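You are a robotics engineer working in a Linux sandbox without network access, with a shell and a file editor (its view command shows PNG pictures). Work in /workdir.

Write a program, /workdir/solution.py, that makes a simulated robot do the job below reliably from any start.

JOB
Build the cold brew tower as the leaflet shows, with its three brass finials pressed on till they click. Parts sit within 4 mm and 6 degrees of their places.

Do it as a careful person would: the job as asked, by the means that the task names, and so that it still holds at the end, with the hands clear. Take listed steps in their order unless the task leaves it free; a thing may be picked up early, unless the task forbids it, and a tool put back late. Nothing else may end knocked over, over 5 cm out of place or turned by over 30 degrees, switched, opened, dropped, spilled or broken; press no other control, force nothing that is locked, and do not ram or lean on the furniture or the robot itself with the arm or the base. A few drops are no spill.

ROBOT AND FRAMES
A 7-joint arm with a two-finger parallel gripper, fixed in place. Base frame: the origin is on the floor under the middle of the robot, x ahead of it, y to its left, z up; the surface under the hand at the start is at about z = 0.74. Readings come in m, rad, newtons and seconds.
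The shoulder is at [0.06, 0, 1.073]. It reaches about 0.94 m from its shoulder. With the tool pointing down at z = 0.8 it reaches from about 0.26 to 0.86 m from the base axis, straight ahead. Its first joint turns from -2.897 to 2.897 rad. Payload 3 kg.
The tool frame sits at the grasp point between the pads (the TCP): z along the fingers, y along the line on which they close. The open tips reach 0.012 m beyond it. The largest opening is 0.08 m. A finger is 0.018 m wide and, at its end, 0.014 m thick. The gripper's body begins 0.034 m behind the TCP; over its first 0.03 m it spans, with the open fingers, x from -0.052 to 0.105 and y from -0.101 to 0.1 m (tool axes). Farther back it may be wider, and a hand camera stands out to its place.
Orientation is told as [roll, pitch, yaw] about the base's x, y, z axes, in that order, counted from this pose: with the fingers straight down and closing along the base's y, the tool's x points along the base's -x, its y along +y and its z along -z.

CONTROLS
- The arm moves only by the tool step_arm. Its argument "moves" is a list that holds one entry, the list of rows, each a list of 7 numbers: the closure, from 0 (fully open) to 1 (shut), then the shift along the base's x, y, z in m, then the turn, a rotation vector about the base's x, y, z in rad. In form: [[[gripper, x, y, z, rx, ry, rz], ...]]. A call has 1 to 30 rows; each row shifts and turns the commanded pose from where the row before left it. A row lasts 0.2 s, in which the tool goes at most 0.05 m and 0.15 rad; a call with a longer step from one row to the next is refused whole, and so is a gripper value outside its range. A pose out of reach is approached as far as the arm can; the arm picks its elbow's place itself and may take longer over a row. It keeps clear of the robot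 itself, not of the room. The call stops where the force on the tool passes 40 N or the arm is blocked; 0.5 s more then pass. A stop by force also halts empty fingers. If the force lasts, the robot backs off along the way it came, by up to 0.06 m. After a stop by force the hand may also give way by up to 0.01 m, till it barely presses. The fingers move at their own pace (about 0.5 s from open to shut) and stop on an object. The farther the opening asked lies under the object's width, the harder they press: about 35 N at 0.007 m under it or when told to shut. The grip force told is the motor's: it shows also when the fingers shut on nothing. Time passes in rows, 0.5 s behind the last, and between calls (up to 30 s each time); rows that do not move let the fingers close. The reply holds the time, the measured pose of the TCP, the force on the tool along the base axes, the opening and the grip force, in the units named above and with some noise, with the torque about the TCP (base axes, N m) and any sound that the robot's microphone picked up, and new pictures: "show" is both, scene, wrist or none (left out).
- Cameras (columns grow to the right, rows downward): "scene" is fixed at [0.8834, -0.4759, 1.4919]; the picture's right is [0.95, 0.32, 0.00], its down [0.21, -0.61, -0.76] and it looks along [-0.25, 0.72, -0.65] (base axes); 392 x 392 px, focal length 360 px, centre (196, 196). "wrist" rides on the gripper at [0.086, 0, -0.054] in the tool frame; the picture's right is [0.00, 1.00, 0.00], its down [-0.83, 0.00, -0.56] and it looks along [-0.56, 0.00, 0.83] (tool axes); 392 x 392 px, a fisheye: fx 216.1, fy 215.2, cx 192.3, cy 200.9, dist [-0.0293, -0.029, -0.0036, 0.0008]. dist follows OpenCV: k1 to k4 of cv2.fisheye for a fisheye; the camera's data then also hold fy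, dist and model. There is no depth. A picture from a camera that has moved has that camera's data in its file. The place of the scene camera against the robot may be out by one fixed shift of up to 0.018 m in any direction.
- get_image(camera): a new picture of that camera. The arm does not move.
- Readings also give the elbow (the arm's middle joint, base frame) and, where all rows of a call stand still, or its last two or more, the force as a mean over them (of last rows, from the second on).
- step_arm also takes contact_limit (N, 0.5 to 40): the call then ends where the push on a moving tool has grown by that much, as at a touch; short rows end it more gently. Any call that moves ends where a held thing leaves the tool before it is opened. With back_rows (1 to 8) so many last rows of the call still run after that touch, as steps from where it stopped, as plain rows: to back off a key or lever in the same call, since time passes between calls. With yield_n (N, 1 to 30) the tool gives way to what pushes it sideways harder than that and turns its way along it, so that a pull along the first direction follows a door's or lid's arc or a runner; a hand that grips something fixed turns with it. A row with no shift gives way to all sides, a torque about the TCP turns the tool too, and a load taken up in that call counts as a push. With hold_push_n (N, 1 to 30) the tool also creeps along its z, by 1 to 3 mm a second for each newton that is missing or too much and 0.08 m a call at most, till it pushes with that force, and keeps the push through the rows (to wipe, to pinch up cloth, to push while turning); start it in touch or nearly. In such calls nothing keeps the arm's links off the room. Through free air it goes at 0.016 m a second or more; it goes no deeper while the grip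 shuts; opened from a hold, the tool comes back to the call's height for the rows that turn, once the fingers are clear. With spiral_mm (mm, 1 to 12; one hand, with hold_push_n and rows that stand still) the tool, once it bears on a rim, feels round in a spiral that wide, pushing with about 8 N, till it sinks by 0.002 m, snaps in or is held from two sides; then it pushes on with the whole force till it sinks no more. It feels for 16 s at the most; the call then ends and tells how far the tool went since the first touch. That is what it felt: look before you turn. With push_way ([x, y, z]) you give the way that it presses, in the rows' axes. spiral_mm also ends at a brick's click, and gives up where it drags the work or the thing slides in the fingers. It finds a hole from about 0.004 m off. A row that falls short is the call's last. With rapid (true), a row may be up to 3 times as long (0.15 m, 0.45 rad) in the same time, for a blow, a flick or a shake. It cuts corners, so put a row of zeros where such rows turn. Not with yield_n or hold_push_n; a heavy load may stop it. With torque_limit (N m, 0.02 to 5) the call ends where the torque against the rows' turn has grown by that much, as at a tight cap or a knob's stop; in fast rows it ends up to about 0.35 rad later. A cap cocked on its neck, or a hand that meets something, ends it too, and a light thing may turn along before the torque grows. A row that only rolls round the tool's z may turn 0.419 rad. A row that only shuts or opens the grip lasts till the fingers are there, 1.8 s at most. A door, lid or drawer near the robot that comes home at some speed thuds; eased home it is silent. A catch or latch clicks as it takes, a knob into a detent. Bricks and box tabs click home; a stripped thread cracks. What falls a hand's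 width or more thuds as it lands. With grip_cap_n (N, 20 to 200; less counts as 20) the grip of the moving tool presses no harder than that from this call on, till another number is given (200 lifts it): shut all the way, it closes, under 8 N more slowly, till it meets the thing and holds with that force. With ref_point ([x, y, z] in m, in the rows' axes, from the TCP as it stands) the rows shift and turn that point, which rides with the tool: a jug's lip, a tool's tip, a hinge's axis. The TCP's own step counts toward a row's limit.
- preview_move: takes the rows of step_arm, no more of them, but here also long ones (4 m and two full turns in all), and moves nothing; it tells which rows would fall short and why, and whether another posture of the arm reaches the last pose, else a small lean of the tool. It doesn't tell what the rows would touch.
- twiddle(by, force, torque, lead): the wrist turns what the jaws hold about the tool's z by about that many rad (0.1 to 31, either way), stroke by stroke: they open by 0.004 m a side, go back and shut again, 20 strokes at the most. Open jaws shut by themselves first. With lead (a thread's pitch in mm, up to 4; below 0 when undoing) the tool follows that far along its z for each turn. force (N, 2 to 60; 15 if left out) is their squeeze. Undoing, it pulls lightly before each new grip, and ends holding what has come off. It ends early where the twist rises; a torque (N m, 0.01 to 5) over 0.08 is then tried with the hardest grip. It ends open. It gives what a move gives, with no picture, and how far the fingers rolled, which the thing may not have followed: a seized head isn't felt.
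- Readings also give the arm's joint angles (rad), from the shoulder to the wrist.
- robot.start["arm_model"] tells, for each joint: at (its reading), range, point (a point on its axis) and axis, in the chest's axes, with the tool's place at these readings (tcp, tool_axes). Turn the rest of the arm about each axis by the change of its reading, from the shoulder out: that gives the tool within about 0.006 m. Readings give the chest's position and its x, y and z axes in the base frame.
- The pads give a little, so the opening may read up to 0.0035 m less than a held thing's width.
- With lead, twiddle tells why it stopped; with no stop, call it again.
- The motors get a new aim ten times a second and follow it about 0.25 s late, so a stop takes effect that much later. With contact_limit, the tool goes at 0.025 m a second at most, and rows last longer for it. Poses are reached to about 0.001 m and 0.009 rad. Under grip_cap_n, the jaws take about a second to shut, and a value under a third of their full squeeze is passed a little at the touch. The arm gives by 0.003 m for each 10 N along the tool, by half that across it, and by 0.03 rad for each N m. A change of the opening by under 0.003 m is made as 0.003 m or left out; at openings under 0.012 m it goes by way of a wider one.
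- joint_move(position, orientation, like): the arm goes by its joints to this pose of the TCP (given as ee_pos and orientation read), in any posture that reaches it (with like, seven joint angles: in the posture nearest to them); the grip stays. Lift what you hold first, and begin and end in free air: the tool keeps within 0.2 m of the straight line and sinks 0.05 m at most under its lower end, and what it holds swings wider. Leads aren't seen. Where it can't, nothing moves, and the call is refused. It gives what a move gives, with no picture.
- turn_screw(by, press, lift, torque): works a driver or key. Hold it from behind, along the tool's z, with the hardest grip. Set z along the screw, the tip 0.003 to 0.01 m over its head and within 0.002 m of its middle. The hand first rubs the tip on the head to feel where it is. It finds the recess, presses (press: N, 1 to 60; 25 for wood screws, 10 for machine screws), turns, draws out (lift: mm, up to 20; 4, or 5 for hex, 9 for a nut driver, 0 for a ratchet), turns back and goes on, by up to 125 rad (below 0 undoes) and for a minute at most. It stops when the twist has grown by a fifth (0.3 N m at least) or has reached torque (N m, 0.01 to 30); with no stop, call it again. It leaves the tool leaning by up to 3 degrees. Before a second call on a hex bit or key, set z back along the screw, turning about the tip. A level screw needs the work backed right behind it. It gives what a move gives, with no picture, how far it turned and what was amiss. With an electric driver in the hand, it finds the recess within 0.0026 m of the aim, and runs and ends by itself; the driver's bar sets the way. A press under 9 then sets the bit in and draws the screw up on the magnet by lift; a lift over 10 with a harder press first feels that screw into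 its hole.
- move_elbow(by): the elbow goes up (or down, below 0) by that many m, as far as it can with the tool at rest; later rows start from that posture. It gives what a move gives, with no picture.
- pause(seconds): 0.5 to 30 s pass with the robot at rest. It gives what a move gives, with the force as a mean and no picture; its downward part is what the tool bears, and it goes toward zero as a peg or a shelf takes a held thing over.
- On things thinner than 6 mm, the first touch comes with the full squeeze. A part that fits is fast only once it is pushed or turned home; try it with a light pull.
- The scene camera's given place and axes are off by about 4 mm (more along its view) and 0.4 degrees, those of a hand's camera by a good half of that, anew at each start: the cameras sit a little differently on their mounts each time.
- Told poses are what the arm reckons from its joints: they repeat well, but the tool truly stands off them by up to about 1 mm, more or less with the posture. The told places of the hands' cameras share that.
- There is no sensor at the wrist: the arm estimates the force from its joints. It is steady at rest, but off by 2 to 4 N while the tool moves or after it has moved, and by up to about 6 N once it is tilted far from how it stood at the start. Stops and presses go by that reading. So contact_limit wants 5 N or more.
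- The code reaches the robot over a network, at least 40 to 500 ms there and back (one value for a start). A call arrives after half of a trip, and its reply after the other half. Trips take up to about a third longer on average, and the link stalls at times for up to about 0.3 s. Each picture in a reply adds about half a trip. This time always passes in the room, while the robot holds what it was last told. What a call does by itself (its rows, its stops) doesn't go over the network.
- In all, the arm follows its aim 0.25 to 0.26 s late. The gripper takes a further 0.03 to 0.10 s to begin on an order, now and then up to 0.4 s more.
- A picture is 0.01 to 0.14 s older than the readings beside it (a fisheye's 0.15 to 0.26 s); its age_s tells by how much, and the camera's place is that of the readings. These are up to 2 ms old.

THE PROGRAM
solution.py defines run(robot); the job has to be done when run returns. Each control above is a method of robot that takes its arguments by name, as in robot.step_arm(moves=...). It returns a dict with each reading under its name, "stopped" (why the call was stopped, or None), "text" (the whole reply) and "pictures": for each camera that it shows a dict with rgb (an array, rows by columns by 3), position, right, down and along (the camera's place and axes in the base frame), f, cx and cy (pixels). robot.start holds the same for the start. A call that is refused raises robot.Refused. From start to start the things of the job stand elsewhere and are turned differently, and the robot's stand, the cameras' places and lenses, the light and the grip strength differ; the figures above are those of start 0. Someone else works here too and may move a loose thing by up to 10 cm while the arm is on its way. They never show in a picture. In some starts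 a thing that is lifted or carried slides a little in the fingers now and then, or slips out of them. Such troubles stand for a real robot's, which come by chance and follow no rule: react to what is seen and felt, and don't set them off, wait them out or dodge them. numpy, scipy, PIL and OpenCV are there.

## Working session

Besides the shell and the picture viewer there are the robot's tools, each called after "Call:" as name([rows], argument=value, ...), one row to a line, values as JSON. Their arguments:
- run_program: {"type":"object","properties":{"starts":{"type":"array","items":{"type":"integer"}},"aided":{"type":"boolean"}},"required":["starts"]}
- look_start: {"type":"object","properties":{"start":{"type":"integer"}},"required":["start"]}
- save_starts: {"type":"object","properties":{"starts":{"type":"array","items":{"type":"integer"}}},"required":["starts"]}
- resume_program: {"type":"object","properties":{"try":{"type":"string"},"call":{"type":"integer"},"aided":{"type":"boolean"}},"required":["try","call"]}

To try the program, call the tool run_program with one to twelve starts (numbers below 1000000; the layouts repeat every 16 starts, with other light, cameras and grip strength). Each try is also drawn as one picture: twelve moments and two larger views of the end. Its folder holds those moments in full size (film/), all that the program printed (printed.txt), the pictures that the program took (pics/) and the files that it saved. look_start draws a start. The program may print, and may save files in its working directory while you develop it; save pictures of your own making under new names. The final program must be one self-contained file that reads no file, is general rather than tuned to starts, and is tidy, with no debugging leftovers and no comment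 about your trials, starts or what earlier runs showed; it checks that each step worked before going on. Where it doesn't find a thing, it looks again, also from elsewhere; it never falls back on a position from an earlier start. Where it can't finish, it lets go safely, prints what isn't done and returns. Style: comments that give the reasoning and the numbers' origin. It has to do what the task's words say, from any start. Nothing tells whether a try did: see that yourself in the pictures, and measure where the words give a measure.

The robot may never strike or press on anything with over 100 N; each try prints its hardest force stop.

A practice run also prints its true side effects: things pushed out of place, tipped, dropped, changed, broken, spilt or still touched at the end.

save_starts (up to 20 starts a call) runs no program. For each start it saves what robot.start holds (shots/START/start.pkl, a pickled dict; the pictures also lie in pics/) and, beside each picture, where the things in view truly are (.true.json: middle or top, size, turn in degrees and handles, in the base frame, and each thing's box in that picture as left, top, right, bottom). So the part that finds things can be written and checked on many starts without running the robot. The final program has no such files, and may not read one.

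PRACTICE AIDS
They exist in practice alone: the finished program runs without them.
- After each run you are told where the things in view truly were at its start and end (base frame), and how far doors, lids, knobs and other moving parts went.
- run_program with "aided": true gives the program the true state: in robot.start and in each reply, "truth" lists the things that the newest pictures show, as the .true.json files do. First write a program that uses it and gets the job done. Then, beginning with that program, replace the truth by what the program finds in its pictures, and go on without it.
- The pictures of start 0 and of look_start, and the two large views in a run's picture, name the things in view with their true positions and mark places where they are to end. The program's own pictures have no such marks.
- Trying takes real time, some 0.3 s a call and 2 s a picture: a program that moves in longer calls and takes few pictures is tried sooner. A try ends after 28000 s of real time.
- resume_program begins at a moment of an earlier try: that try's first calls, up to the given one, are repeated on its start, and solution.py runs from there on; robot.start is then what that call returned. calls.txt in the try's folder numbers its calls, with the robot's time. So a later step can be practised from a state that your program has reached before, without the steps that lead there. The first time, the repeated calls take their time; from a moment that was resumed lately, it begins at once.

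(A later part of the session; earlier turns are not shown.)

```bash
cd /workdir && cat src/d_room.py src/f_plan.py
```

```text
# --------------------------------------------------------------------------
# Where the hand may go: reach, clearance, grips and routes.
# --------------------------------------------------------------------------

WRIST_REACH = 0.708         # shoulder to wrist; the links add up to 0.719
TWISTS = (-1.85, 3.4)       # tool yaw less azimuth that the last joint allows, 0.2 to spare
AMPLE = 0.012               # clearance beyond which a grip gets no better
TIGHT = 0.003               # least clearance that is accepted


def cross(a, b):
    return np.array([a[1] * b[2] - a[2] * b[1], a[2] * b[0] - a[0] * b[2], a[0] * b[1] - a[1] * b[0]])


def angle_about(axis, start, end):
    return np.arctan2(cross(start, end) @ axis, start @ end)


@dataclass
class Pose:
    """A pose of the tool.  At twist 0 the camera is on the robot's side of the
    fingers; a positive pitch raises the camera and tips the fingers toward it.
    It rolls only round a lying glass; else the pads stay flat on upright sides."""
    tcp: np.ndarray
    yaw: float
    pitch: float = 0.0
    roll: float = 0.0

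    @cached_property
    def axes(self):
        c, s = np.cos(self.roll), np.sin(self.roll)
        return turn(self.yaw) @ [[1, 0, 0], [0, c, -s], [0, s, c]] @ turn(0, self.pitch) @ FINGERS_DOWN

    @property
    def twist(self):
        """Counted within the last joint's travel, so it is unambiguous."""
        middle = np.mean(TWISTS)
        return middle + wrap(self.yaw - polar(self.tcp)[1] - middle)

    @property
    def camera(self):
        return self.tcp + self.axes @ [0.086, 0, -0.054]

    def sees(self, point):
        """Whether the point is well inside the wrist picture, which ends at 0.92 rad."""
        sight = (point - self.camera) @ self.axes
        return sight @ [-0.56, 0, 0.83] > np.cos(0.72) * np.linalg.norm(sight)

    def moved(self, shift):
        return replace(self, tcp=self.tcp + shift)

    def at_height(self, z):
        return self.moved((z - self.tcp[2]) * UP)

    @cached_property
    def links(self):
        """Wrist and elbow, the wrist's cross axis and the forearm's axis, with the
        elbow at its highest.  From the arm's model: the wrist lies 0.207 behind
        the TCP and 0.088 aside, the links are 0.327 and 0.393 long, and the
        forearm's axis passes 0.21 rad over the elbow."""
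        fingers, azimuth, dip = self.axes[:, 2], polar(self.tcp)[1], 0.5
        for _ in range(4):
            ahead, level = turn(azimuth, dip).T[:2]
            left = cross(ahead, fingers)
            if ahead @ fingers > 0.85 and left @ level < 0:    # the wrist bends back rather than rolling over
                left = -left
            left += 0.01 * (level - fingers * (level @ fingers))
            left /= np.linalg.norm(left)
            wrist = self.tcp - 0.207 * fingers - 0.088 * cross(fingers, left)
            (r, azimuth), rise = polar(wrist), wrist[2] - SHOULDER[2]
            length = min(np.hypot(r, rise), 0.719)
            dip = 0.21 - np.arctan2(rise, r) + np.arccos(min((length ** 2 + 0.393 ** 2 - 0.327 ** 2) / (2 * length * 0.393), 1))
        return wrist, wrist - 0.393 * turn(azimuth, dip - 0.21)[:, 0], left, turn(azimuth, dip)[:, 0]

    @property
    def wrist_angles(self):
        """The angles of the last three joints."""
        wrist, _, left, ahead = self.links
        across, fingers, level = self.axes[:, 1], self.axes[:, 2], heading(polar(wrist)[1] + np.pi / 2)
        return (angle_about(ahead, level, left), angle_about(left, ahead, fingers),
                wrap(angle_about(fingers, left, across) + self.twist) - self.twist)

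    def overreach(self):
        return np.linalg.norm(self.links[0] - SHOULDER) - WRIST_REACH

    def possible(self):
        if self.overreach() > 0 or polar(self.links[0])[0] < 0.17:    # nearer, the hand meets the robot's column
            return False
        # A wrist that is nearly straight cannot tilt sideways; it bends back by 0.57 at most.
        roll, bend, spin = self.wrist_angles
        return (abs(roll) < (1.8 if bend > 0.45 else 0.4) and bend > -0.35
                and TWISTS[0] <= min(self.twist, -spin) and max(self.twist, -spin) <= TWISTS[1])

    def within_reach(self):
        pose = self
        while pose.overreach() > 0 and polar(pose.tcp)[0] > 0.3:
            pose = pose.moved(-heading(polar(pose.tcp)[1]) * (pose.overreach() + 0.001))
        return pose


def facing(tcp, twist, pitch=0.0):
    return Pose(np.array(tcp, float), polar(tcp)[1] + twist, pitch)


def box_points(x, y, z, step=0.007):
    """Points on the faces of a box, as balls of no size."""
    axes = [np.linspace(*limits, int(np.ceil(abs(limits[1] - limits[0]) / step)) + 1) for limits in (x, y, z)]
    grid = np.stack(np.meshgrid(*axes, [0.0], indexing="ij"), -1)[:, :, :, 0]
    skin = np.ones(grid.shape[:3], bool)
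    skin[1:-1, 1:-1, 1:-1] = False
    return grid[skin]


# The hand in tool axes as balls (x, y, z, r), from the data sheet and from
# scene pictures: body, its thicker top, a box at the back, the camera with its
# stalk, then the arm's last link and the handle on it.
HAND = np.vstack([box_points((-0.021, 0.021), (-0.101, 0.101), (-0.035, -0.065), 0.009),
                  box_points((-0.028, 0.028), (-0.101, 0.101), (-0.08, -0.115), 0.014),
                  box_points((-0.053, -0.028), (-0.016, 0.016), (-0.048, -0.09), 0.009),
                  box_points((0.07, 0.112), (-0.016, 0.016), (-0.048, -0.09), 0.009),
                  [[0.045, 0, -0.1, 0.018], [0.07, 0, -0.095, 0.018], [0, 0, -0.15, 0.048],
                   [0, -0.06, -0.14, 0.036], [0, 0, -0.21, 0.06]]])
FINGER = np.vstack([box_points((-0.010, 0.010), (0, 0.015), (0.0127, -0.008), 0.005),
                    box_points((-0.011, 0.011), (0.002, 0.022), (-0.014, -0.019), 0.006),
                    box_points((-0.011, 0.011), (0.002, 0.027), (-0.025, -0.035), 0.006)])


def hand_balls(opening, held=None):
    """The hand with its fingers, and with the part that it holds (in tool axes)."""
    finger = FINGER + [0, opening / 2, 0, 0]
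    balls = [HAND, finger, finger * [1, -1, 1, 1]]
    for x, y, r, bottom, top in held.shape.solid if held else ():
        bottom -= max(held.shape.overlap - 0.02, 0)    # it may have slid by more than a route leaves free
        # Rings up the side, and more under the bottom, where a pin could strike.
        rings = [(r, z) for z in np.linspace(bottom, top, 2 + int((top - bottom) / 0.015))]
        for radius, z in rings + [(radius, bottom) for radius in np.arange(r - 0.009, 0, -0.009)]:
            points = held.point(heading(np.linspace(0, 2 * np.pi, 6 + int(radius / 0.002), False)) * radius + [x, y, z])
            balls.append(np.c_[points, np.zeros(len(points))])
    return np.vstack(balls)


# The forearm as balls (to the left of the wrist, back from it, r), from scene
# pictures.  It holds the wrist by a wide plate on its left.
FOREARM = np.array([[0, 0, 0.056], [0.04, 0, 0.06], [0.08, 0, 0.06], [0.095, 0.05, 0.042], [0.09, 0.09, 0.036],
                    [0.08, 0.135, 0.036], [0.05, 0.18, 0.046], [0, 0.22, 0.062], [0, 0.28, 0.062], [0, 0.34, 0.07]])
SWAY = 0.012      # how far the forearm strays from the model with the elbow set right,
DRIFT = 0.032     # and after a long way, on which the elbow drifts aside


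def forearm_balls(pose, slack):
    wrist, _, left, ahead = pose.links
    return np.c_[wrist + FOREARM[:, :1] * left - FOREARM[:, 1:2] * ahead, FOREARM[:, 2] + slack]


class Room:
    """The fixed surroundings: the leaflet, and the wall behind the table."""

    def __init__(self, table_map, leaflet):
        self.cells, self.inland, self.leaflet = table_map.cells, table_map.inland, leaflet
        self.caution = 0.0    # more room is left after each unforeseen contact

    def from_edge(self, points):
        cell = (points[..., :2] - self.cells[0, 0, :2]) / CELL
        return sample(self.inland, np.clip(cell, 0, len(self.inland) - 1))

    def from_leaflet(self, points):
        if self.leaflet is None:
            return np.ones(points.shape[:-1])
        inward, aside, up = np.moveaxis((points - self.leaflet.at) @ self.leaflet.axes, -1, 0)
        # A sheet that rises at 60 degrees to 0.26; its ends are known less well.
        return np.max([0.5 * up - 0.866 * inward - 0.003, np.abs(aside) - LEAFLET_HALF - 0.015, up - 0.27], 0)

    def clearance(self, pose, balls, cylinders, slack=SWAY):
        """Least distance from hand and forearm to the cylinders and the room."""
        balls = np.vstack([np.c_[balls[:, :3] @ pose.axes.T + pose.tcp, balls[:, 3]], forearm_balls(pose, slack + self.caution)])
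        points, radii = balls[:, :3], balls[:, 3]
        bulk = np.r_[:len(HAND), -len(FOREARM):0]    # only fingers and part are meant to come near the table
        least = min((self.from_leaflet(points) - radii).min(), (points[bulk, 2] - radii[bulk]).min() - TABLE)
        far = np.hypot(*(points - SHOULDER)[:, :2].T) > 0.9    # only there can the table end at a wall
        if far.any():
            least = min(least, (self.from_edge(points[far]) - radii[far]).min())
        low = points[:, 2] - radii < cylinders[:, 4].max(initial=0) + 0.05
        if low.any():
            points, radii = points[low].astype(np.float32), radii[low]
            corner = np.abs(cylinders[:, :2] - pose.tcp[:2]).max(1) - cylinders[:, 2]
            x, y, r, bottom, top = cylinders[(corner < 0.22) | (cylinders[:, 4] > TABLE + 0.1)].T[:, :, None].astype(np.float32)
            out = np.hypot(points[:, 0] - x, points[:, 1] - y) - r
            over = np.maximum(points[:, 2] - top, bottom - points[:, 2])
            gaps = np.hypot(np.maximum(out, 0), np.maximum(over, 0)) + np.minimum(np.maximum(out, over), 0)
            least = (gaps - radii).min(initial=least)
        return least

    def shaft(self, pose, rise, balls, cylinders):
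        """Least clearance on the way straight up from a pose."""
        if not pose.possible() or not pose.moved(rise * UP).possible():
            return -1.0
        least = 1.0
        for lift in np.linspace(0, rise, 2 + int(rise / 0.02)):
            least = min(least, self.clearance(pose.moved(lift * UP), balls, cylinders))
            if least < 0:
                break
        return least

    def route(self, start, goal, balls, cylinders):
        """Legs of poses from start to goal: up, across and down, as low as is
        safe, and bowed toward the robot if the tower is in the way."""
        ends = [(pose, min(self.clearance(pose, balls, cylinders), 0.02)) for pose in (start, goal)]

        def spare(pose, slack):
            # 25 mm are wanted in passing; near the ends, what the ends allow.
            wanted = min([0.025 + self.caution]
                         + [gap - 0.002 + 0.3 * (apart(pose.tcp, end.tcp) + 0.1 * abs(wrap(pose.yaw - end.yaw)))
                            for end, gap in ends])
            return self.clearance(pose, balls, cylinders, slack) - wanted

        lowest, best = max(start.tcp[2], goal.tcp[2]), (-np.inf, None)
        far = apart(start.tcp, goal.tcp) > 0.11
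        slacks = SWAY, DRIFT if far or abs(start.twist - goal.twist) > 0.3 else SWAY, SWAY
        if far:
            lowest = max(lowest, passing_height(start, balls), passing_height(goal, balls))
        options = [(height, bow) for height in np.arange(lowest, max(lowest, 1.25) + 0.01, 0.025) for bow in (0, 0.12, 0.3)]
        for height, bow in sorted(options, key=lambda option: option[0] + 0.6 * option[1]):
            high = start.at_height(height), goal.at_height(height)
            legs = [sweep(start, high[0]), sweep(*high, bow), sweep(high[1], goal)]
            worst = np.inf
            for pose, slack in ((pose, slack) for leg, slack in zip(legs, slacks) for pose in leg):
                worst = min(worst, spare(pose, slack))
                if worst < best[0]:
                    break
            if worst >= 0:
                return legs
            best = max(best, (worst, legs), key=lambda b: b[0])
        if best[0] < -0.012:
            raise Trouble("no clear way for the hand")
        return best[1]


def passing_height(pose, balls):
    """Loose parts may be moved unseen, so long ways lead over the tallest (0.08)."""
    return TABLE + 0.09 - (balls[:, :3] @ pose.axes[2]).min()


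def sweep(start, goal, bow=0.0):
    """Poses round the shoulder from start to goal, 2.5 cm or 0.1 rad apart."""
    first, last = (np.array([*polar(pose.tcp), pose.tcp[2], pose.twist, pose.pitch, pose.roll]) for pose in (start, goal))
    change = np.abs(last - first)
    length = np.linalg.norm(change[:3] * [1, max(first[0], last[0]), 1]) + 2 * bow
    count = int(np.ceil(max(length / 0.025, (change[1] + change[3:].sum()) / 0.1) - 1e-6))
    poses = []
    for share in np.arange(1, count + 1) / max(count, 1):
        r, azimuth, z, twist, pitch, roll = first + share * (last - first)
        r = max(r - bow * np.sin(np.pi * share), min(r, 0.36))
        poses.append(Pose(heading(azimuth) * r + [*SHOULDER[:2], z], azimuth + twist, pitch, roll).within_reach())
    return poses


@dataclass(frozen=True)
class Grip:
    """How the tool stands to a part while that is upright.  arm is, for a shelf,
    the angle of the gripped arm from the tool's yaw.  Round parts are taken at
    their middle, or with the TCP a little behind it; a lying one maybe lower
    down than usual, or with the tool rolled round it."""
    kind: str
    pitch: float
    arm: float = 0.0
    behind: float = 0.0
    lower: float = 0.0
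    roll: float = 0.0

    @property
    def opening(self):
        """5 mm a side to come straight down with, for which rolled jaws open wider."""
        return SHAPES[self.kind].width + 0.010 + 0.028 * abs(self.roll)

    @property
    def hold(self):
        """Height of the pads' middle over the part's foot: as low as the fingertips
        may go, with the end that is nearer to the palm still 3 mm from it."""
        shape, cos, sin = SHAPES[self.kind], np.cos(self.pitch), abs(np.sin(self.pitch))
        by_palm = [(top if cos > 0 else bottom) - (0.035 - r * sin) / cos for _, _, r, bottom, top in shape.solid]
        return (max if cos > 0 else min)(shape.tips + tips_under_pads(self.pitch) - self.lower, *by_palm)

    def pose(self, part, yaw):
        pose = Pose(part.point([0, 0, self.hold]) + self.behind * heading(yaw), yaw, self.pitch + lean_toward(part, yaw), self.roll)
        if part.lying:    # the fingertips, 0.015 thick, stay 1 mm over what it lies on
            tips = tips_under_pads(pose.pitch) * np.cos(self.roll) + (self.opening / 2 + 0.015) * abs(np.sin(self.roll))
            back = UP - np.tan(self.roll) * heading(yaw + np.pi / 2)
            pose = pose.moved(max(part.lowest + 0.001 + tips - pose.tcp[2], 0) * back)
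        if self.kind == "shelf":
            pose = pose.moved(0.053 * heading(yaw + self.arm))    # between the ring and the arm's hole
        return pose.moved(-0.003 * pose.axes[:, 2])    # the middle of the pads lies so far beyond the TCP

    def poses(self, part):
        if part.lying:
            yaws = part.yaw + np.array([0, np.pi])
        elif self.kind == "shelf":
            yaws = part.yaw + THIRDS - self.arm
        else:
            yaws = polar(part.at)[1] + np.arange(-10, 20) * np.pi / 18
        return [self.pose(part, yaw) for yaw in yaws]


def tips_under_pads(pitch):
    """The fingertips end 0.0097 beyond the middle of the pads and are 0.018 wide."""
    return 0.0097 * abs(np.cos(pitch)) + 0.009 * abs(np.sin(pitch))


def lean_toward(part, yaw):
    """The pitch that a tool with this yaw needs to follow a lying part's lean."""
    return np.arctan2(part.axes[:, 2] @ heading(yaw), part.axes[2, 2]) if part.lying else 0.0


def in_tool(part, tcp, axes):
    return replace(part, at=(part.at - tcp) @ axes, axes=axes.T @ part.axes)


def in_room(held, tcp, axes):
    return replace(held, at=tcp + axes @ held.at, axes=axes @ held.axes)



# --------------------------------------------------------------------------
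# The leaflet, and which part to take how.
# --------------------------------------------------------------------------

@dataclass
class Step:
    """One part to be set down.  Its gates are the heights of its foot over the
    seat at which it has to be lined up before it goes lower."""
    name: str
    kind: str
    hosts: tuple           # names of the parts that it sits on
    spot: tuple            # where its foot goes, in a host's frame
    gates: tuple
    caged: bool = False    # the hand has to reach down between the walnut posts
    guide: str = None      # a part to aim by where the host itself shows badly
    threads: str = None    # a rod that goes through its hole at the first gate
    place: Part = None     # the seat, if that is not on the tower

    def seat(self, tower):
        if self.place:
            return self.place
        points = np.array([tower[name].point(self.spot) for name in self.hosts])
        middle, yaw = points.mean(0), tower["base"].yaw
        if len(points) == 3:
            yaw += np.mean(wrap(np.arctan2(*(points - middle)[:, 1::-1].T) - yaw, THIRDS[1]))
        return Part(self.kind, middle, turn(yaw), built=True)


def setting_down(place):
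    """The step that sets a part on the table, or back into the rack."""
    return Step(f"{place.kind}, set aside", place.kind, (), (), (0.02 * place.racked,), place=place)


def leaflet_steps():
    """The leaflet's pictures 2 to 13.  Heights follow from the parts' sizes; the
    first gate of a caged part is where the hand's body passes the pins."""
    walnut, beech = (tuple(f"{wood} post {n}" for n in (1, 2, 3)) for wood in ("walnut", "beech"))
    return [*(Step(name, "walnut post", ("base",), (*way[:2] * PITCH, 0.010), (0.016,))
              for name, way in zip(walnut, heading(THIRDS))),
            Step("coaster", "coaster", ("base",), (0, 0, 0.022), (0.097, 0.004), caged=True),
            Step("carafe", "carafe", ("coaster",), (0, 0, 0.012), (0.057, 0.004), caged=True),
            Step("white lid", "white lid", ("carafe",), (0, 0, 0.066), (0.018, 0.006), caged=True),
            Step("lower shelf", "shelf", walnut, (0, 0, 0.136), (0.026,)),
            Step("grounds glass", "grounds glass", ("lower shelf",), (0, 0, -0.008), (0.020,)),
            Step("filter", "filter", ("grounds glass",), (0, 0, 0.005), (0.051, 0.017)),
            Step("red lid", "red lid", ("grounds glass",), (0, 0, 0.050), (0.035, 0.006), threads="filter"),
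            *(Step(name, "beech post", (under,), (0, 0, 0.148), (0.014,), guide="lower shelf")
              for name, under in zip(beech, walnut)),
            Step("upper shelf", "shelf", beech, (0, 0, 0.100), (0.022,)),
            *(Step(f"finial {n}", "finial", (under,), (0, 0, 0.112), (0.010,), guide="upper shelf")
              for n, under in enumerate(beech, 1)),
            Step("water glass", "water glass", ("upper shelf",), (0, 0, -0.008), (0.020,)),
            Step("needle", "needle", ("water glass",), (0, 0, 0.005), (0.070, 0.015)),
            Step("blue lid", "blue lid", ("water glass",), (0, 0, 0.069), (0.041, 0.006), threads="needle")]


PITCHES = np.radians([0, 10, -10, 18, -18, 26, -26, 34, -34, 42, -42, 50, -50])
SLANTS = np.radians([0, 15, -15, 30, -30, 40, -40, 48, 56, 64])    # over a lying part; with more the hand meets the table
ROLLS = (0.0, 0.2, -0.2, 0.38, -0.38)    # round a lying glass; with more the lower finger meets the table
STEEP = np.radians(22)    # with more tilt than this the camera sees the seat badly
HOVER = 0.012             # a part is looked at this far over each gate
# These have a broad, flat foot and room for a tilted hand beside them.  If one
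# falls over, it is stood on the table and taken anew, which is more exact.
STANDING_UP = ("beech post", "filter", "carafe", "grounds glass", "water glass")
TIPPY = ("walnut post", "needle")    # too slim a foot to be stood on the table


def loose(kind, parts):
    return [part for part in parts if part.kind == kind and not part.built]


def without(parts, *some):
    return [part for part in parts if part not in some]


def is_at(part, seat, within):
    """Whether a loose part stands at its seat on the tower."""
    return seat.built and np.linalg.norm(part.at - seat.at) < within and not part.lying


def lift_for(part):
    """From the grip up to where the fingertips are over the part, and a part from
    the rack is out of its hole even if it has slid."""
    return part.shape.width + 0.02 if part.lying else part.shape.overlap + 0.012 + 0.022 * part.racked


def grips_for(part, step):
    if part.lying and part.kind in STANDING_UP and not step.place:
        return []
    if part.lying:
        return [Grip(part.kind, slant + lean, lower=lower, roll=roll) for roll in (ROLLS if part.shape.clear else (0.0,))
                for lower in np.arange(0, part.shape.tips - 0.0015, 0.025 + 0.02 * part.shape.clear) for slant in SLANTS for lean in (-part.lean, part.lean)]
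    if step.caged:
        return [Grip(part.kind, 0.0, behind=0.003)]
    return [Grip(part.kind, pitch, arm) for pitch in PITCHES for arm in ((0, np.pi) if part.kind == "shelf" else (0,))]


class Planner:
    def __init__(self, room, steps):
        self.room, self.steps = room, steps

    def best_pose(self, grip, part, cylinders, rise, near=0.0):
        """The tool's pose on the part with the most room, and its merit."""
        balls, best = hand_balls(grip.opening), (-np.inf, None)
        # On the tower and beside a lying part, the fingertips are meant to come
        # close over what the part rests on, so the room is judged from higher up.
        spare = 0.008 * part.built + 0.003 * part.lying
        for pose in sorted(grip.poses(part), key=lambda pose: abs(pose.twist - near)):
            cost = 0.0004 * abs(pose.twist - near)
            if AMPLE - cost <= best[0]:
                break
            room = self.room.shaft(pose.moved(spare * UP), rise, balls, cylinders)
            if room >= TIGHT and min(room, AMPLE) - cost > best[0]:
                best = min(room, AMPLE) - cost, pose
        return best

    def seat_pose(self, grip, step, seat, cylinders, near=0.0):
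        if step.caged:
            # The hand fits only with its camera in a gap and its back to a post,
            # turned by 0.03 in favour of its thicker end.
            poses = [grip.pose(seat, yaw) for yaw in seat.yaw + THIRDS + 0.03]
            return AMPLE, min((pose for pose in poses if pose.possible()), key=lambda pose: abs(pose.twist - 0.3))
        return self.best_pose(replace(grip, roll=0.0), seat, cylinders, step.gates[0] + HOVER, near)

    def plan(self, candidates, parts, step, seat, margin=0.0):
        """The best part, grip and pose to take one of the candidates with, such
        that the same grip also serves at the seat.  None if there is none."""
        best = (-np.inf, None)
        for part in candidates:
            cylinders = cylinders_of(without(parts, part)) + [0, 0, margin, 0, margin]
            for grip in grips_for(part, step):
                # Upright grips hold best, a shelf is best held under the camera, and a
                # post that is out of the rack goes first, before it is knocked about.
                cost = (0.008 * abs(abs(grip.pitch) - seat.lean) + 0.015 * abs(grip.roll) + 0.001 * grip.arm
                        + 0.05 * grip.lower + 0.03 * part.racked)
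                if AMPLE - cost <= best[0]:
                    continue
                if is_at(part, seat, 0.01):
                    merit, pose = self.seat_pose(grip, step, replace(seat, at=part.at), cylinders)
                else:
                    merit, pose = self.best_pose(grip, part, cylinders, lift_for(part))
                if merit - cost > best[0]:
                    merit = min(merit, self.seat_pose(grip, step, seat, cylinders)[0])
                if merit - cost > best[0]:
                    best = merit - cost, (part, grip, pose)
        return best[1]

    def lifting(self, part, parts):
        """The grips that can at least lift the part from among the others."""
        cylinders = cylinders_of(without(parts, part))
        return (grip for grip in grips_for(part, setting_down(part)) if self.best_pose(grip, part, cylinders, lift_for(part))[1])

    def foreseen(self, tower):
        """The tower as it will stand in the end."""
        tower = dict(tower)
        for step in self.steps:
            if step.name not in tower:
                tower[step.name] = step.seat(tower)
        return tower

    def free_spots(self, part, cylinders, size):
        """The roomiest spots within easy reach, near ones first, 4 cm apart."""
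        cells = self.room.cells[::10, ::10].reshape(-1, 3)
        gaps = (np.hypot(*(cells[:, None, :2] - cylinders[:, :2]).T) - cylinders[:, 2:3]).min(0)
        room = np.min([gaps, self.room.from_edge(cells) - 0.02, self.room.from_leaflet(cells)], 0) - size
        reach = np.hypot(*(cells - SHOULDER)[:, :2].T)
        merit = np.minimum(room, 0.07) - 0.03 * np.hypot(*(cells - part.at)[:, :2].T)
        usable, spots = np.flatnonzero((room > 0.015) & (reach > 0.38) & (reach < 0.74)), []
        for cell in cells[usable[np.argsort(-merit[usable])]]:
            if len(spots) < 25 and all(apart(cell, spot) > 0.039 for spot in spots):
                spots.append(cell)
        return spots

    def parking(self, part, parts, tower):
        """The step that moves the part to a spot where it is easy to take when the
        tower stands; a lying part that cannot be stood up is laid down there.
        None if it cannot be moved."""
        now = cylinders_of(without(parts, part))
        later = np.vstack([now, cylinders_of(self.foreseen(tower).values())])
        grips = {replace(grip, roll=0.0) for grip in self.lifting(part, parts)}
        kept_free = np.vstack([later, cylinders_of(other for other in without(parts, part) if other.lying) + [0, 0, 0.1, 0, 0]])
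        stands = part.kind in STANDING_UP or not (part.lying or part.kind in TIPPY)
        leans = [0.0] * stands + [part.shape.lies] * bool(part.lying or not stands)
        for lean in leans if grips else ():
            size = part.shape.height / 2 if lean else np.abs(np.array(part.shape.solid)[:, :3]).sum(1).max()
            turns = np.arange(4) * (np.pi / 2 if lean else np.pi / 6) if lean or part.kind == "shelf" else (0.0,)
            for cell in self.free_spots(part, kept_free, size):
                for spot in (resting(part.kind, cell, polar(cell)[1] + np.pi + angle, lean) for angle in turns):
                    easy = Grip(part.kind, 0.82 - lean if lean else 0.0)
                    if (self.best_pose(easy, spot, later, 0.06)[0] > 0.008
                            and any(self.best_pose(grip, spot, now, 0.04)[0] > 0.005 for grip in grips)):
                        return setting_down(spot)
        return None

    def clearing(self, parts, tower, parked):
        """A loose part that should be moved now, with the step for that: one that
        could not be taken at its turn, because it has fallen over, is too far for
        an upright grip, behind the tower or hemmed in; or else what hems it in."""
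        seats, then = self.foreseen(tower), list(parts)
        for step in (step for step in self.steps if step.name not in tower):
            candidates, seat = loose(step.kind, then), seats[step.name]
            movable = [part for part in then if not (part.built or part.kind == "rack" or part in parked)]
            plan = self.plan(candidates, then, step, seat, margin=0.002)
            if plan is None:
                suspects = chain((part for part in candidates if not part.racked),
                                 self.blockers(candidates, movable, then, parts, step, seat))
            else:
                suspects = [plan[0]] if abs(plan[1].pitch) > STEEP and not (plan[0].lying or plan[0].racked) else []
            for part in suspects:
                if part in movable and (parking := self.parking(part, parts, tower)):
                    return part, parking
            then = without(then, *(plan or candidates)[:1]) + [seat]
        return None

    def blockers(self, candidates, movable, then, now, step, seat):
        """The fewest neighbours that have to go so that a candidate can be taken at
        its turn, or at least be moved, then or now.  The rack is emptied last."""
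        for part in candidates:
            near = sorted(without(movable, part), key=lambda other: apart(other.middle, part.middle))[:7]
            for frees in (lambda gone: self.plan([part], without(then, *gone), step, seat),
                          lambda gone: any(self.lifting(part, without(then, *gone))),
                          lambda gone: any(self.lifting(part, without(now, *gone)))):
                if frees(near):
                    for other in sorted(near[::-1], key=lambda other: not other.racked):
                        if frees(without(near, other)):
                            near.remove(other)
                    yield from near
                    return
```

```bash
cd /workdir && sed -n 250,290p src/c_map.py; echo -------; sed -n 1,50p src/g_bench.py; echo ------; cat dev/devlog.py; echo -----; cat dev/eps.py; cat dev/ld.py
```

```text
    over = np.maximum(axis[:, 2:] - top, bottom - axis[:, 2:])
    if (np.maximum(out + 0.2 * r, over)[10] < 0).any() or part.lowest < TABLE - 0.004:
        return False
    flat = abs(part.lean - (part.shape.lies or 0)) < 0.03 and part.lowest < TABLE + 0.004
    return not part.lying or 0 < np.maximum(out, over).min() < (1 if flat else part.shape.width / 2 + 0.004)


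def recognise(views, part, others, middle, reach, guesses):
    """The pose of the part that puts most of its outline on edges, and the share
    that does.  Guesses are tried, and what the map shows round the middle."""
    table, shape = TableMap(views, middle, reach), part.shape
    fits = [fit_lying(views, guess, others) if guess.lying else fit_standing(views, guess, others, 0.016) for guess in guesses]
    for place, _ in table.places(part.kind, others, 3):
        yaw = part.yaw + wrap(place.yaw - part.yaw, PERIODS[part.kind]) if part.kind in PERIODS else 0.0
        fits.append(fit_standing(views, replace(place, axes=turn(yaw), shape=shape), others, 0.008))
        if part.kind == "finial":    # it is as broad as long, so its colour shows it either way
            fits += [fit_lying(views, resting("finial", place.at, way, shape.lies), others) for way in np.arange(8) * np.pi / 4]
    for rod in table.rods(part.kind, others, 3) if shape.lies and part.kind != "finial" else ():
        fits.append(fit_lying(views, rod, others))
        if len(views) > 1 and not shape.clear:
            # More freedom always fits a little better, so it has to win clearly.
            found, support = fit_propped(views, rod, others)
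            fits.append((found, support - 0.06))
    rated = [(10.0, (part, 0.0))]    # under 10 points more than chance prove nothing
    for found, support in (fit for fit in fits if can_be(fit[0], others)):
        points = sum(len(visible_outline(view, found, others)[0]) for view in views)
        if part.kind in RODS and points:
            # Their edges are weak in their own shadow.  Their colour makes up for
            # that, and tells the long pin from the short tenon.
            support += 0.4 * table.warmth_along(found, others).sum() / points - 0.06
        rated.append(((support - SEEN) * points, (found, support)))
    DEV.rated(rated)  #dev
    return max(rated, key=lambda rating: rating[0])[1]
-------


# --------------------------------------------------------------------------
# Moving about the table and keeping track of what stands on it.
# --------------------------------------------------------------------------

FOUND = 0.55    # map score from which the base is believed
SURE = 0.42     # share of its outline that a part must show to count as found anew


class Bench:
    def __init__(self, robot):
        self.arm = Arm(robot)
        self.start = robot.start
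        self.mount = np.zeros(7)
        self.room = None
        self.parts = []       # all that stands on the table or in the tower
        self.tower = {}       # name -> part, for what is built
        self.held = None      # the part in the hand, in tool axes
        self.haunts = []      # where it comes from and where it is to go
        self.missing = []     # parts that are yet to be found again, each with guesses
        self.way_out = None   # height to rise to before the hand may go sideways
        self.parked = []      # loose parts that have been moved to a better spot
        self.changed = True   # loose parts have moved since the last planning

    def besides(self, *parts):
        """All that could hide the given parts."""
        return without(self.parts, *parts) + ([self.held_part()] if self.held else [])

    def balls(self):
        return hand_balls(max(self.arm.opening, FULL_OPENING * (1 - self.arm.closure)), self.held)

    def held_part(self):
        return in_room(self.held, self.arm.tcp, self.arm.axes)

    def attempt(self, poses, **options):
        """A move that may be stopped; returns why.  Losing the part is trouble."""
        why = self.arm.move(poses, **options)
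        if why and "left the tool" in why:
            # The jaws tell for sure: a sliding post may yet be caught by its pin.
            # With no part held, this is a late word of a loss that they have shown.
            why = self.arm.move(rest=3) or why if self.held else self.arm.move(poses, **options)
        if self.held and self.arm.opening < 0.004:    # the thinnest stem is 0.008
            part, self.held = self.held_part(), None
            under = [top for x, y, r, _, top in cylinders_of(self.parts) if apart(part.at, (x, y)) < r and top < part.at[2] + 0.005]
            self.missing.append((resting(part.kind, part.middle, part.yaw, floor=max(under, default=TABLE)), self.haunts))
            self.arm.jaws(part.shape.width + 0.01)
            raise Trouble(f"the {part.kind} slipped out of the fingers")
        return why

------


class Dev:
    def __init__(self):
        self.lines, self.said, self.pending = [], 0, None
        self.log, self.clock, self.calls, self.states, self.sizes = [], 0, 0, {}, []
        np.set_printoptions(suppress=True, precision=3, linewidth=200)

    def note(self, *words):
        if self.sizes:
            words, self.sizes = words + ("servo", *self.sizes), []
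        line = " ".join(map(str, ["%5.0f" % self.clock, *[np.round(w, 4) if isinstance(w, float) else w for w in words]]))
        self.lines.append(line)
        if LOUD or (any(k in line for k in ("!!", "SLID", "again close")) and "snap" not in line and "left the tool" not in line):
            self.said += 1
            if self.said < 9: real_print(line[:110])

    def hand(self, tag, b, view, fits, found):
        tcp, axes = b.arm.tcp, b.arm.axes
        self.fit(tag, view, in_room(b.last_seen, tcp, axes), in_room(found, tcp, axes), 0.0, b.parts, turn(b.arm.pose.yaw))
        self.lines[-1] += " pts " + str([round(float(f[0])) for f in fits])
        if np.linalg.norm((found.at - b.last_seen.at)[::2]) > 1e-6:
            self.note("SLID", found.kind, tag, (found.at - b.last_seen.at) * 1e3, [round(float(f[0])) for f in fits])

    def call(self, arm, rows, guard):
        r = arm.reply
        self.clock = r["clock"]
        self.reply = {k: v for k, v in r.items() if k not in ("pictures", "truth")}
        self.log.append(("call", self.reply, guard, np.sum(rows, 0)))
        known = {"stopped", "text", "clock", "ee_pos", "orientation", "ft_force", "mean force", "wrist_torque", "opening",
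                 "finger_force", "joint angles", "elbow", "pictures", "truth", "chest position", "chest axes",
                 "joints allow a turn about the tool's z of", "stops so far", "hardest press of base, trunk or arm so far"}
        extra = {k: v for k, v in r.items() if k not in known and not k.startswith('stopped')}
        if extra or (r["stopped"] and "contact_limit" not in guard):
            self.note("  !!", r["stopped"], extra, np.round(r["joint angles"], 2))

    def fit(self, tag, view, before, after, support, others, frame=np.eye(3)):
        pack = lambda p: (p.kind, p.at.copy(), p.axes.copy())
        self.log.append(("fit", tag, np.array(view.picture["position"]), self.reply, pack(before), pack(after), support,
                         [pack(o) for o in others]))
        rot = Rotation.from_matrix(after.axes @ before.axes.T).as_rotvec() @ frame
        self.note("  %-6s %-13s sup %.2f d" % (tag, after.kind, support), np.round((after.at - before.at) @ frame * 1e3, 1), np.round(rot * 1e3))

    def rated(self, rated):
        best = sorted(rated, key=lambda r: -r[0])[:4]
        self.note("  rated", *["%.0f/%.2f(%.3f %.3f %.3f y%.2f l%.2f)" % (m, f[1], *f[0].middle, f[0].yaw, f[0].lean) for m, f in best])

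    def drop(self, b, step):
        """Practice: let the part go somewhere along its carry, to try the recovery."""
        if step.place or not DROPS.get(step.name):
            return
        low, high = DROPS[step.name].pop(0)
        self.pending = [np.random.default_rng(int(abs(b.arm.tcp[0]) * 1e6)).integers(low, high + 1), b]

    def dropping(self, thing, k):
        rows, (n, b) = np.array(k["moves"][0]), self.pending
        if len(rows) < n + 2 and "contact_limit" not in k:
            self.pending[0] = max(n - len(rows), 0)
            return thing(**k)
        self.pending = None
        if "contact_limit" in k:
            return thing(**k)
        rows = rows[:n + 2]
        rows[-2:, 0] = 1 - (b.held.shape.width + 0.008) / FULL_OPENING
        first = thing(moves=[rows.tolist() + [[rows[-1, 0], 0, 0, 0.02, 0, 0, 0]]])
        reply = dict(thing(moves=[[[1.0, 0, 0, 0, 0, 0, 0]] * 3]))
        self.note("  !! DROP", b.held.kind, n, in_room(b.held, np.array(first["ee_pos"]), tool_axes(first)).at - 0.02 * UP, first.get("heard"), reply["opening"])
        reply["stopped"] = "the held thing left the tool"
        return reply

    def trace(self, size):
        self.sizes.append(round(size * 1e3, 1))

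    def wrap(self, robot):
        dev = self
        self.__init__()

        class Counting:
            def __getattr__(_, name):
                thing = getattr(robot, name)
                if not callable(thing) or name == "Refused":
                    return thing

                def call(**k):
                    reply = dev.dropping(thing, k) if dev.pending and name == "step_arm" else thing(**k)
                    dev.calls += 1
                    return reply
                return call
        return Counting()

    def checkpoint(self, b, name):
        import pickle
        pack = lambda p: (p.kind, p.at.copy(), p.axes.copy(), p.built, p.racked)
        index = lambda p: [i for i, q in enumerate(b.parts) if q is p][0]
        self.states[name] = dict(calls=self.calls, mount=b.mount, parts=[pack(p) for p in b.parts],
                                 tower={k: index(p) for k, p in b.tower.items()}, parked=[index(p) for p in b.parked if p in b.parts],
                                 arm=(b.arm.closure, b.arm.aim_tcp, b.arm.aim_axes))
        self.states["room"] = (b.room.cells[0, 0], b.room.inland.astype(np.float16), b.room.leaflet and pack(b.room.leaflet))
        pickle.dump(self.states, open("states.pkl", "wb"))
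        self.note("=== %s (call %d)" % (name, self.calls))
        return name == STOP_AT

    def restore(self, b):
        import pickle
        if not RESUME:
            return False
        self.states = pickle.load(open("/workdir/runs/%s/states.pkl" % RESUME[0], "rb"))
        s = self.states[RESUME[1]]
        self.calls, b.mount, b.parts = s["calls"], s["mount"], [Part(*p) for p in s["parts"]]
        for p in b.parts: p.racked = bool(not p.built and p.at[2] > TABLE + 0.003)
        b.tower, b.parked = {k: b.parts[i] for k, i in s["tower"].items()}, [b.parts[i] for i in s["parked"]]
        b.arm.closure, b.arm.aim_tcp, b.arm.aim_axes = s["arm"]; b.changed = len(b.tower) == 1
        corner, inland, leaflet = self.states["room"]
        b.room = Room.__new__(Room); b.room.caution = 0
        x, y = np.meshgrid(*[np.arange(len(inland)) * CELL] * 2)
        b.room.cells, b.room.inland, b.room.leaflet = np.stack([x, y, 0 * x], -1) + corner, inland.astype(np.float32), leaflet and Part(*leaflet)
        return True

    def save(self, builder):
        import pickle
        pickle.dump((builder.mount, self.log), open("log.pkl", "wb"))
        open("notes.txt", "w").write("\n".join(self.lines) + "\n")
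        print("built", len(builder.tower), "clicks", builder.arm.clicks)


def print_and_note(*words, print=print):
    DEV.lines.append("PRINT " + " ".join(map(str, words)))
    print(*words)


DEV, LOUD, DROPS = Dev(), False, {}
real_print, print = print, print_and_note
-----
"""search episodes of past runs: list them (python3 eps.py) and keep them in eps.pkl"""
from t5 import *
from fits import loadlog
import re
def episodes(d):
    mount,log,files,pos=loadlog(d); notes=open(d+'/notes.txt').read().split('\n')
    A=[(int(m[1]),bool(m[2]),m[3].strip(),np.array(m[4].split(),float),l) for l in notes if (m:=re.match(r'\s*(\d+) again( close)? ([a-z ]+) \[([^\]]*)\]',l))]
    if not A: return []
    # pictures in the order of the log
    cams=[(e[1]['clock'],np.array(e[1]['ee_pos'])+tool_axes(e[1])@CT,e[1],i) for i,e in enumerate(log) if e[0]=='call']
    def pic(c,after):
        j=[k for k in np.flatnonzero(np.linalg.norm(pos-c[1],axis=1)<.0006) if k>after]
        return j[0] if j else None
    seq=[]; last=-1
    for c in cams:
        j=pic(c,last)
        if j is not None and (j<=last+1 or not seq): seq.append((c[0],j,c[2],c[3])); last=j
    out=[]; cur=None
    for t,close,kind,at,l in A:
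        k=[n for n,s in enumerate(seq) if round(s[0])<=t]
        if not k: continue
        n=k[-1]
        if cur is None or cur['kind']!=kind or any(e[0]=='fit' and e[1] in('ref','hand') for e in log[cur['li']:seq[n][3]]):
            before=[e for e in log[:seq[n][3]] if e[0]=='fit']
            cur=dict(run=d,kind=kind,n0=n,steps=[],others=before[-1][7]+([before[-1][5]] if before[-1][4][0]!=kind else []) if before else [],tag=before[-1][1] if before else '',mount=mount); out.append(cur)
        cur['li']=seq[n][3]
        use=seq[max(n-(1 if close else 2),cur['n0']):n+1]
        cur['steps'].append(dict(t=t,close=close,at=at,views=[(files[s[1]].replace('.json','.png'),s[2]['opening']) for s in use],tcp=np.array(seq[n][2]['ee_pos']),line=l))
    for cur in out:
        after=[e for e in log[cur['li']:] if e[0]=='fit' and e[4][0]==cur['kind'] and e[1]=='ref']
        last=[s for s in cur['steps'] if s['close']]
        near=[e for e in after if last and np.linalg.norm(Part(*e[4]).middle-last[-1]['at'])<.012]
        cur['truth']=near[0][4] if near else None
    return out
if __name__=='__main__':
    E=[]
    for d in sorted(sum([glob.glob('/workdir/runs/%s_start*'%r) for r in ('027','028','029','030','031','032','033','034','035','036','037')],[])):
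        if os.path.exists(d+'/log.pkl'): E+=episodes(d)
    pickle.dump(E,open('eps.pkl','wb'))
    for i,e in enumerate(E):
        T=e['truth'] and Part(*e['truth'])
        if not T or T.lying: print(i,e['run'][-12:],e['kind'],e['tag'],len(e['steps']),'t',e['steps'][0]['t'],T and (T.middle.round(3).tolist(),round(T.lean,2)))
    print(len(E))
import sys,glob,json,os,pickle; sys.path.insert(0,'/workdir'); sys.path.insert(0,'/workdir/dev')
import numpy as np, cv2
from mont import mont
np.set_printoptions(suppress=True,precision=2,linewidth=170)
src=''.join(open(f).read() for f in sorted(glob.glob('/workdir/src/*.py')))
src+=open('/workdir/dev/devlog.py').read(); os.makedirs('/tmp/m%d'%os.getpid(),exist_ok=True); open('/tmp/m%d/sol_all.py'%os.getpid(),'w').write(src); sys.path.insert(0,'/tmp/m%d'%os.getpid())
from sol_all import *
import sol_all as S
print=real_print
CT=np.array([0.086,0,-0.054]); CA=np.array([[0,1,0],[-.8266,0,-.5628],[-.5628,0,.8266]])
def loadreply(path,opening=0.08):
    c=json.load(open(path.replace('.png','.json'))); c['rgb']=cv2.imread(path)[...,::-1].copy()
    cam='wrist' if 'wrist' in path else 'scene'
    R=np.array([c['right'],c['down'],c['along']]).T@CA; u,_,vt=np.linalg.svd(R); R=u@vt
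    return {'pictures':{cam:c},'ee_pos':np.array(c['position'])-R@CT,'orientation':Rotation.from_matrix(R@FINGERS_DOWN).as_euler('xyz'),'opening':opening}
def loadview(path,mount=np.zeros(7),opening=0.08):
    return View(loadreply(path,opening),'wrist' if 'wrist' in path else 'scene',mount)
def overlay(view,parts,others=(),scale=3,box=None,mask=False,gain=1.0):
    im=(view.rgb[...,::-1]*gain).clip(0,255)
    if mask: im=im*(0.6+0.4*view.free[...,None])
    im=cv2.resize(im.astype(np.uint8),None,fx=scale,fy=scale,interpolation=cv2.INTER_CUBIC); U=[]
    for k,p in enumerate(parts):
        pts,_=visible_outline(view,p,[o for o in others if o is not p]); uv=view.project(p.point(pts)); U.append(uv)
        for q in uv: cv2.circle(im,(int((q[0]+.5)*scale*8-4),int((q[1]+.5)*scale*8-4)),5,[(0,255,0),(0,255,255),(255,0,255)][k%3],-1,cv2.LINE_AA,3)
    if box:
        uv=np.vstack(U); m=np.clip((uv.min(0)+uv.max(0))/2 if len(uv) else np.array([196,196]),box/2,392-box/2); a=((m-box/2)*scale).astype(int); im=im[a[1]:a[1]+int(box*scale),a[0]:a[0]+int(box*scale)]
    return im
NAMES={'round tower base':'base','long walnut post':'walnut post','short beech post':'beech post','three-armed shelf':'shelf','cork coaster':'coaster','straight glass carafe':'carafe','white drip lid':'white lid','short grounds glass':'grounds glass','stemmed steel filter':'filter','red shower lid':'red lid','tall water glass':'water glass'}
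```

```bash
cd /workdir && cat dev/fits.py | head -40; cat dev/t5.py | head -50; ls runs | tail -30; ls runs/033_start205 runs/033_start205/pics | head -30; grep -n "again\|DROP\|PRINT" runs/033_start205/notes.txt | cut -c1-150 | head -40
```

```text
"""python3 dev/fits.py RUN [kind-substr] [tag,tag] [box] -> /tmp/f.png ; green = before, yellow = after"""
from ld import *
def loadlog(d):
    mount,log=pickle.load(open(d+'/log.pkl','rb'))
    files=sorted(glob.glob(d+'/pics/*wrist.json')); pos=np.array([json.load(open(f))['position'] for f in files])
    return mount,log,files,pos
def fits(d,kind='',tags=None):
    mount,log,files,pos=loadlog(d); out=[]
    for e in log:
        if e[0]!='fit' or kind not in e[4][0] or (tags and e[1] not in tags): continue
        i=np.argmin(np.linalg.norm(pos-e[2],axis=1)); f=files[i].replace('.json','.png')
        rep=loadreply(f,e[3]['opening'])
        v=View(rep,'wrist',mount); out.append(dict(tag=e[1],file=f,view=v,reply=e[3],before=Part(*e[4]),after=Part(*e[5]),sup=e[6],others=[Part(*o) for o in e[7]]))
    return out
if __name__=='__main__':
    a=sys.argv+['']*6; F=fits(a[1],a[2],a[3].split(',') if a[3] else None); box=int(a[4] or 200); ims=[]
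    if a[5]: F=F[slice(*[int(x) if x else None for x in a[5].split(':')])]
    for f in F:
        g=min(2.5,200/np.percentile(f['view'].rgb,98))
        im=overlay(f['view'],[f['before'],f['after']],f['others'],scale=max(1,round(480/box)),box=box,gain=g)
        cv2.putText(im,'%s %s %s %.2f'%(f['file'][-13:-10],f['tag'],f['after'].kind,f['sup']),(3,14),0,.5,(0,0,255),1); ims.append(im)
    mont(ims,'/tmp/f.png',min(len(ims),3)); print(len(ims))
"""t5.py a b : dry-run the planner and the routes on saved layouts"""
from ld import *
import time
class FakeRobot: Refused=KeyError; start={'opening':.08,'ee_pos':[.15,.48,1.07],'orientation':[0,0,0]}
LEAF={4:(.824,.353,.66),5:(.714,.467,.90),6:(.917,.325,.91),14:(.849,.431,.71),15:(.846,.329,.67)}
def world(d,name='walnut post 1'):
    B=Builder(FakeRobot); B.room=Room.__new__(Room); B.room.caution=0
    if os.path.exists(d+'/world.pkl'):
        P,c,i,l=pickle.load(open(d+'/world.pkl','rb')); B.parts=[Part(*p) for p in P]
        B.room.cells=c.astype(float); B.room.inland=i; B.room.leaflet=Part('leaflet',*l)
    else:
        S.RESUME=(d.split('/')[-1],name); DEV.restore(B)
    for p in B.parts: p.racked=bool(not p.built and p.at[2]>TABLE+.003 and not p.lying)
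    if (k:=int(d.split('start')[1])%16) in LEAF: B.room.leaflet=resting('leaflet',np.array([*LEAF[k][:2],0]),LEAF[k][2])
    B.tower=B.tower or {'base':B.parts[0]}; B.parts[0].built=True; B.planner=Planner(B.room,B.steps); return B
WORLDS=[d for d in sorted(glob.glob('/workdir/runs/029_start*')) if d[-2:]!='49']+['/workdir/runs/'+x for x in ('031_start65','026_start44','026_start45','025_start62','025_start63')]
if __name__=='__main__':
  for d in WORLDS[int(sys.argv[1]):int(sys.argv[2])]:
    B=world(d); P=B.planner; t0=time.time(); out=[]
    for _ in range(10):
        c=P.clearing(B.parts,B.tower,B.parked)
        if c is None: break
        p,st=c; spot=st.place; _,g,pose=P.plan([p],B.parts,st,spot); out.append('PARK %s r%.2f p%.0f ->r%.2f'%(p.kind,polar(p.at)[0],np.degrees(g.pitch),polar(spot.at)[0])); B.parts.remove(p); B.parts.append(spot); B.parked.append(spot)
    t1=time.time()
    for st in B.steps:
        seat=st.seat(B.tower); pl=P.plan(loose(st.kind,B.parts),B.parts,st,seat)
        if pl is None: out.append('NONE '+st.name); p=loose(st.kind,B.parts)[0]
        else:
            p,g,pose=pl; c=B.room.shaft(pose,lift_for(p),hand_balls(g.opening),cylinders_of(B.besides(p)))
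            if abs(g.pitch)>.2 or c<.008 or g.arm: out.append('%s r%.2f p%.0f t%.1f c%.0f%s'%(st.name,polar(p.at)[0],np.degrees(g.pitch),pose.twist,c*1e3,' A' if g.arm else ''))
        B.parts.remove(p); B.parts.append(seat); B.tower[st.name]=seat
    print(int(d[-2:])%16,'t %.0f %.0f'%(t1-t0,time.time()-t1),'; '.join(out))
029_start56
029_start57
029_start58
029_start59
031_start64
031_start65
031_start66
031_start67
031_start68
031_start69
032_start70
032_start71
032_start72
032_start73
032_start74
032_start75
032_start76
032_start77
032_start78
032_start79
032_start80
032_start81
033_start200
033_start201
033_start202
033_start203
033_start204
033_start205
033_start206
033_start207
runs/033_start205:
calls.txt
film
film.png
log.pkl
notes.txt
pics
printed.txt
solution.py
states.pkl

runs/033_start205/pics:
000_scene.json
000_scene.png
000_wrist.json
000_wrist.png
001_wrist.json
001_wrist.png
003_wrist.json
003_wrist.png
004_wrist.json
004_wrist.png
006_wrist.json
006_wrist.png
007_wrist.json
007_wrist.png
009_wrist.json
009_wrist.png
010_wrist.json
010_wrist.png
49:  181   !! DROP walnut post 6 [0.536 0.415 0.853] thud 0.0
51:PRINT walnut post 2: the walnut post slipped out of the fingers
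53:  190 again walnut post [0.569 0.38  0.749] lean 1.57 sup 0.71
55:  199 again close walnut post [0.569 0.381 0.749] lean 1.57 yaw -0.73 sup 0.75
156:  451   !! DROP carafe 7 [0.613 0.153 0.957] thud 0.0
158:PRINT carafe: the carafe slipped out of the fingers
160:  464 again carafe [0.619 0.146 0.776] lean 0.00 sup 0.47
162:  472 again close carafe [0.619 0.146 0.776] lean 0.00 yaw 0.10 sup 0.58
228:  618   !! DROP grounds glass 7 [0.659 0.351 0.965] thud 0.0
230:PRINT grounds glass: the grounds glass slipped out of the fingers
232:  628 again grounds glass [0.659 0.351 0.768] lean 0.00 sup 0.00
234:  632 again grounds glass [0.659 0.351 0.768] lean 0.00 sup 0.00
236:  639 again grounds glass [0.659 0.351 0.768] lean 0.00 sup 0.00
238:  646 again grounds glass [0.659 0.351 0.768] lean 0.00 sup 0.00
240:  653 again grounds glass [0.659 0.351 0.768] lean 0.00 sup 0.00
242:  660 again grounds glass [0.659 0.351 0.768] lean 0.00 sup 0.00
244:  668 again grounds glass [0.659 0.351 0.768] lean 0.00 sup 0.00
246:  676 again grounds glass [0.659 0.351 0.768] lean 0.00 sup 0.00
248:  683 again grounds glass [0.659 0.351 0.768] lean 0.00 sup 0.00
251:  692 again grounds glass [0.659 0.351 0.768] lean 0.00 sup 0.00
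253:  704 again grounds glass [0.659 0.351 0.768] lean 0.00 sup 0.00
256:  712 again grounds glass [0.659 0.351 0.768] lean 0.00 sup 0.00
258:  719 again grounds glass [0.659 0.351 0.768] lean 0.00 sup 0.00
260:  730 again grounds glass [0.659 0.351 0.768] lean 0.00 sup 0.00
263:  739 again grounds glass [0.659 0.351 0.768] lean 0.00 sup 0.00
264:PRINT grounds glass: the grounds glass is nowhere to be seen
267:  750 again grounds glass [0.659 0.351 0.768] lean 0.00 sup 0.00
269:  754 again grounds glass [0.659 0.351 0.768] lean 0.00 sup 0.00
271:  761 again grounds glass [0.659 0.351 0.768] lean 0.00 sup 0.00
273:  768 again grounds glass [0.659 0.351 0.768] lean 0.00 sup 0.00
275:  774 again grounds glass [0.659 0.351 0.768] lean 0.00 sup 0.00
277:  781 again grounds glass [0.659 0.351 0.768] lean 0.00 sup 0.00
279:  789 again grounds glass [0.659 0.351 0.768] lean 0.00 sup 0.00
281:  796 again grounds glass [0.659 0.351 0.768] lean 0.00 sup 0.00
283:  802 again grounds glass [0.659 0.351 0.768] lean 0.00 sup 0.00
285:  809 again grounds glass [0.659 0.351 0.768] lean 0.00 sup 0.00
287:  821 again grounds glass [0.659 0.351 0.768] lean 0.00 sup 0.00
289:  827 again grounds glass [0.659 0.351 0.768] lean 0.00 sup 0.00
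291:  834 again grounds glass [0.659 0.351 0.768] lean 0.00 sup 0.00
293:  844 again grounds glass [0.659 0.351 0.768] lean 0.00 sup 0.00
```

```bash
cd /workdir && head -5 runs/033_start205/calls.txt; sed -n 230,250p runs/033_start205/calls.txt | cut -c1-160; sed -n 220,233p runs/033_start205/notes.txt | cut -c1-160; ls runs/033_start205/pics | sed -n 300,330p
```

```text
1 6.9 s step_arm
2 9.5 s step_arm
3 12.1 s step_arm
4 14.7 s step_arm
5 17.2 s step_arm
230 579.3 s step_arm
231 584.0 s step_arm
232 584.9 s step_arm
233 586.8 s step_arm
234 587.6 s step_arm
235 589.6 s step_arm
236 590.9 s step_arm
237 592.2 s step_arm
238 596.5 s step_arm
239 597.4 s step_arm
240 599.2 s step_arm
241 601.1 s step_arm
242 602.0 s step_arm
243 605.4 s step_arm
244 607.8 s step_arm
245 610.7 s step_arm
246 613.4 s step_arm
247 615.1 s step_arm
248 617.5 s step_arm
249 620.2 s step_arm
250 621.7 s step_arm
  602   placed shelf         sup 0.82 d [-0.4  0.4  0.2] [ 1.  1. -4.]
  602   free   shelf         sup 0.83 d [-0.5  0.3  0.3] [10.  2. -2.]
  602 === grounds glass (call 240)
  602 plan grounds glass r 0.69 twist 0.17 pitch 0.17 lower 0.00
  608   locate grounds glass sup 0.73 d [0.9 0.4 0.4] [0. 0. 0.]
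  611   locate grounds glass sup 0.70 d [0.3 0.  0.6] [0. 0. 0.]
  615 gripped grounds glass 0.053 30.6 servo 0.7
  615   ref    grounds glass sup 0.80 d [-0.3 -0.2  0.7] [-0. -0.  0.]
  618   !! DROP grounds glass 7 [0.659 0.351 0.965] thud 0.0
  622   !! the held thing left the tool {} [ 0.63  0.63 -0.13  1.26  0.04  1.43 -0.2 ]
PRINT grounds glass: the grounds glass slipped out of the fingers
  628   rated 10/0.00(0.659 0.351 0.768 y-0.00 l0.00) -0/0.00(0.508 0.278 0.906 y-1.24 l0.00) -7/0.31(0.577 0.523 0.767 y2.24 l1.57) -14/0.29(0.562 0.542 0.767 
  628 again grounds glass [0.659 0.351 0.768] lean 0.00 sup 0.00
  632   rated 10/0.00(0.659 0.351 0.768 y-0.00 l0.00) -0/0.00(0.508 0.278 0.906 y-1.24 l0.00) -63/0.27(0.984 0.222 0.767 y-3.12 l1.57) -80/0.25(0.691 0.393 0.76
419_wrist.png
421_wrist.json
421_wrist.png
423_wrist.json
423_wrist.png
427_wrist.json
427_wrist.png
430_wrist.json
430_wrist.png
432_wrist.json
432_wrist.png
433_wrist.json
433_wrist.png
436_wrist.json
436_wrist.png
438_wrist.json
438_wrist.png
441_wrist.json
441_wrist.png
445_wrist.json
445_wrist.png
448_wrist.json
448_wrist.png
450_wrist.json
450_wrist.png
452_wrist.json
452_wrist.png
454_wrist.json
454_wrist.png
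456_wrist.json
456_wrist.png
```

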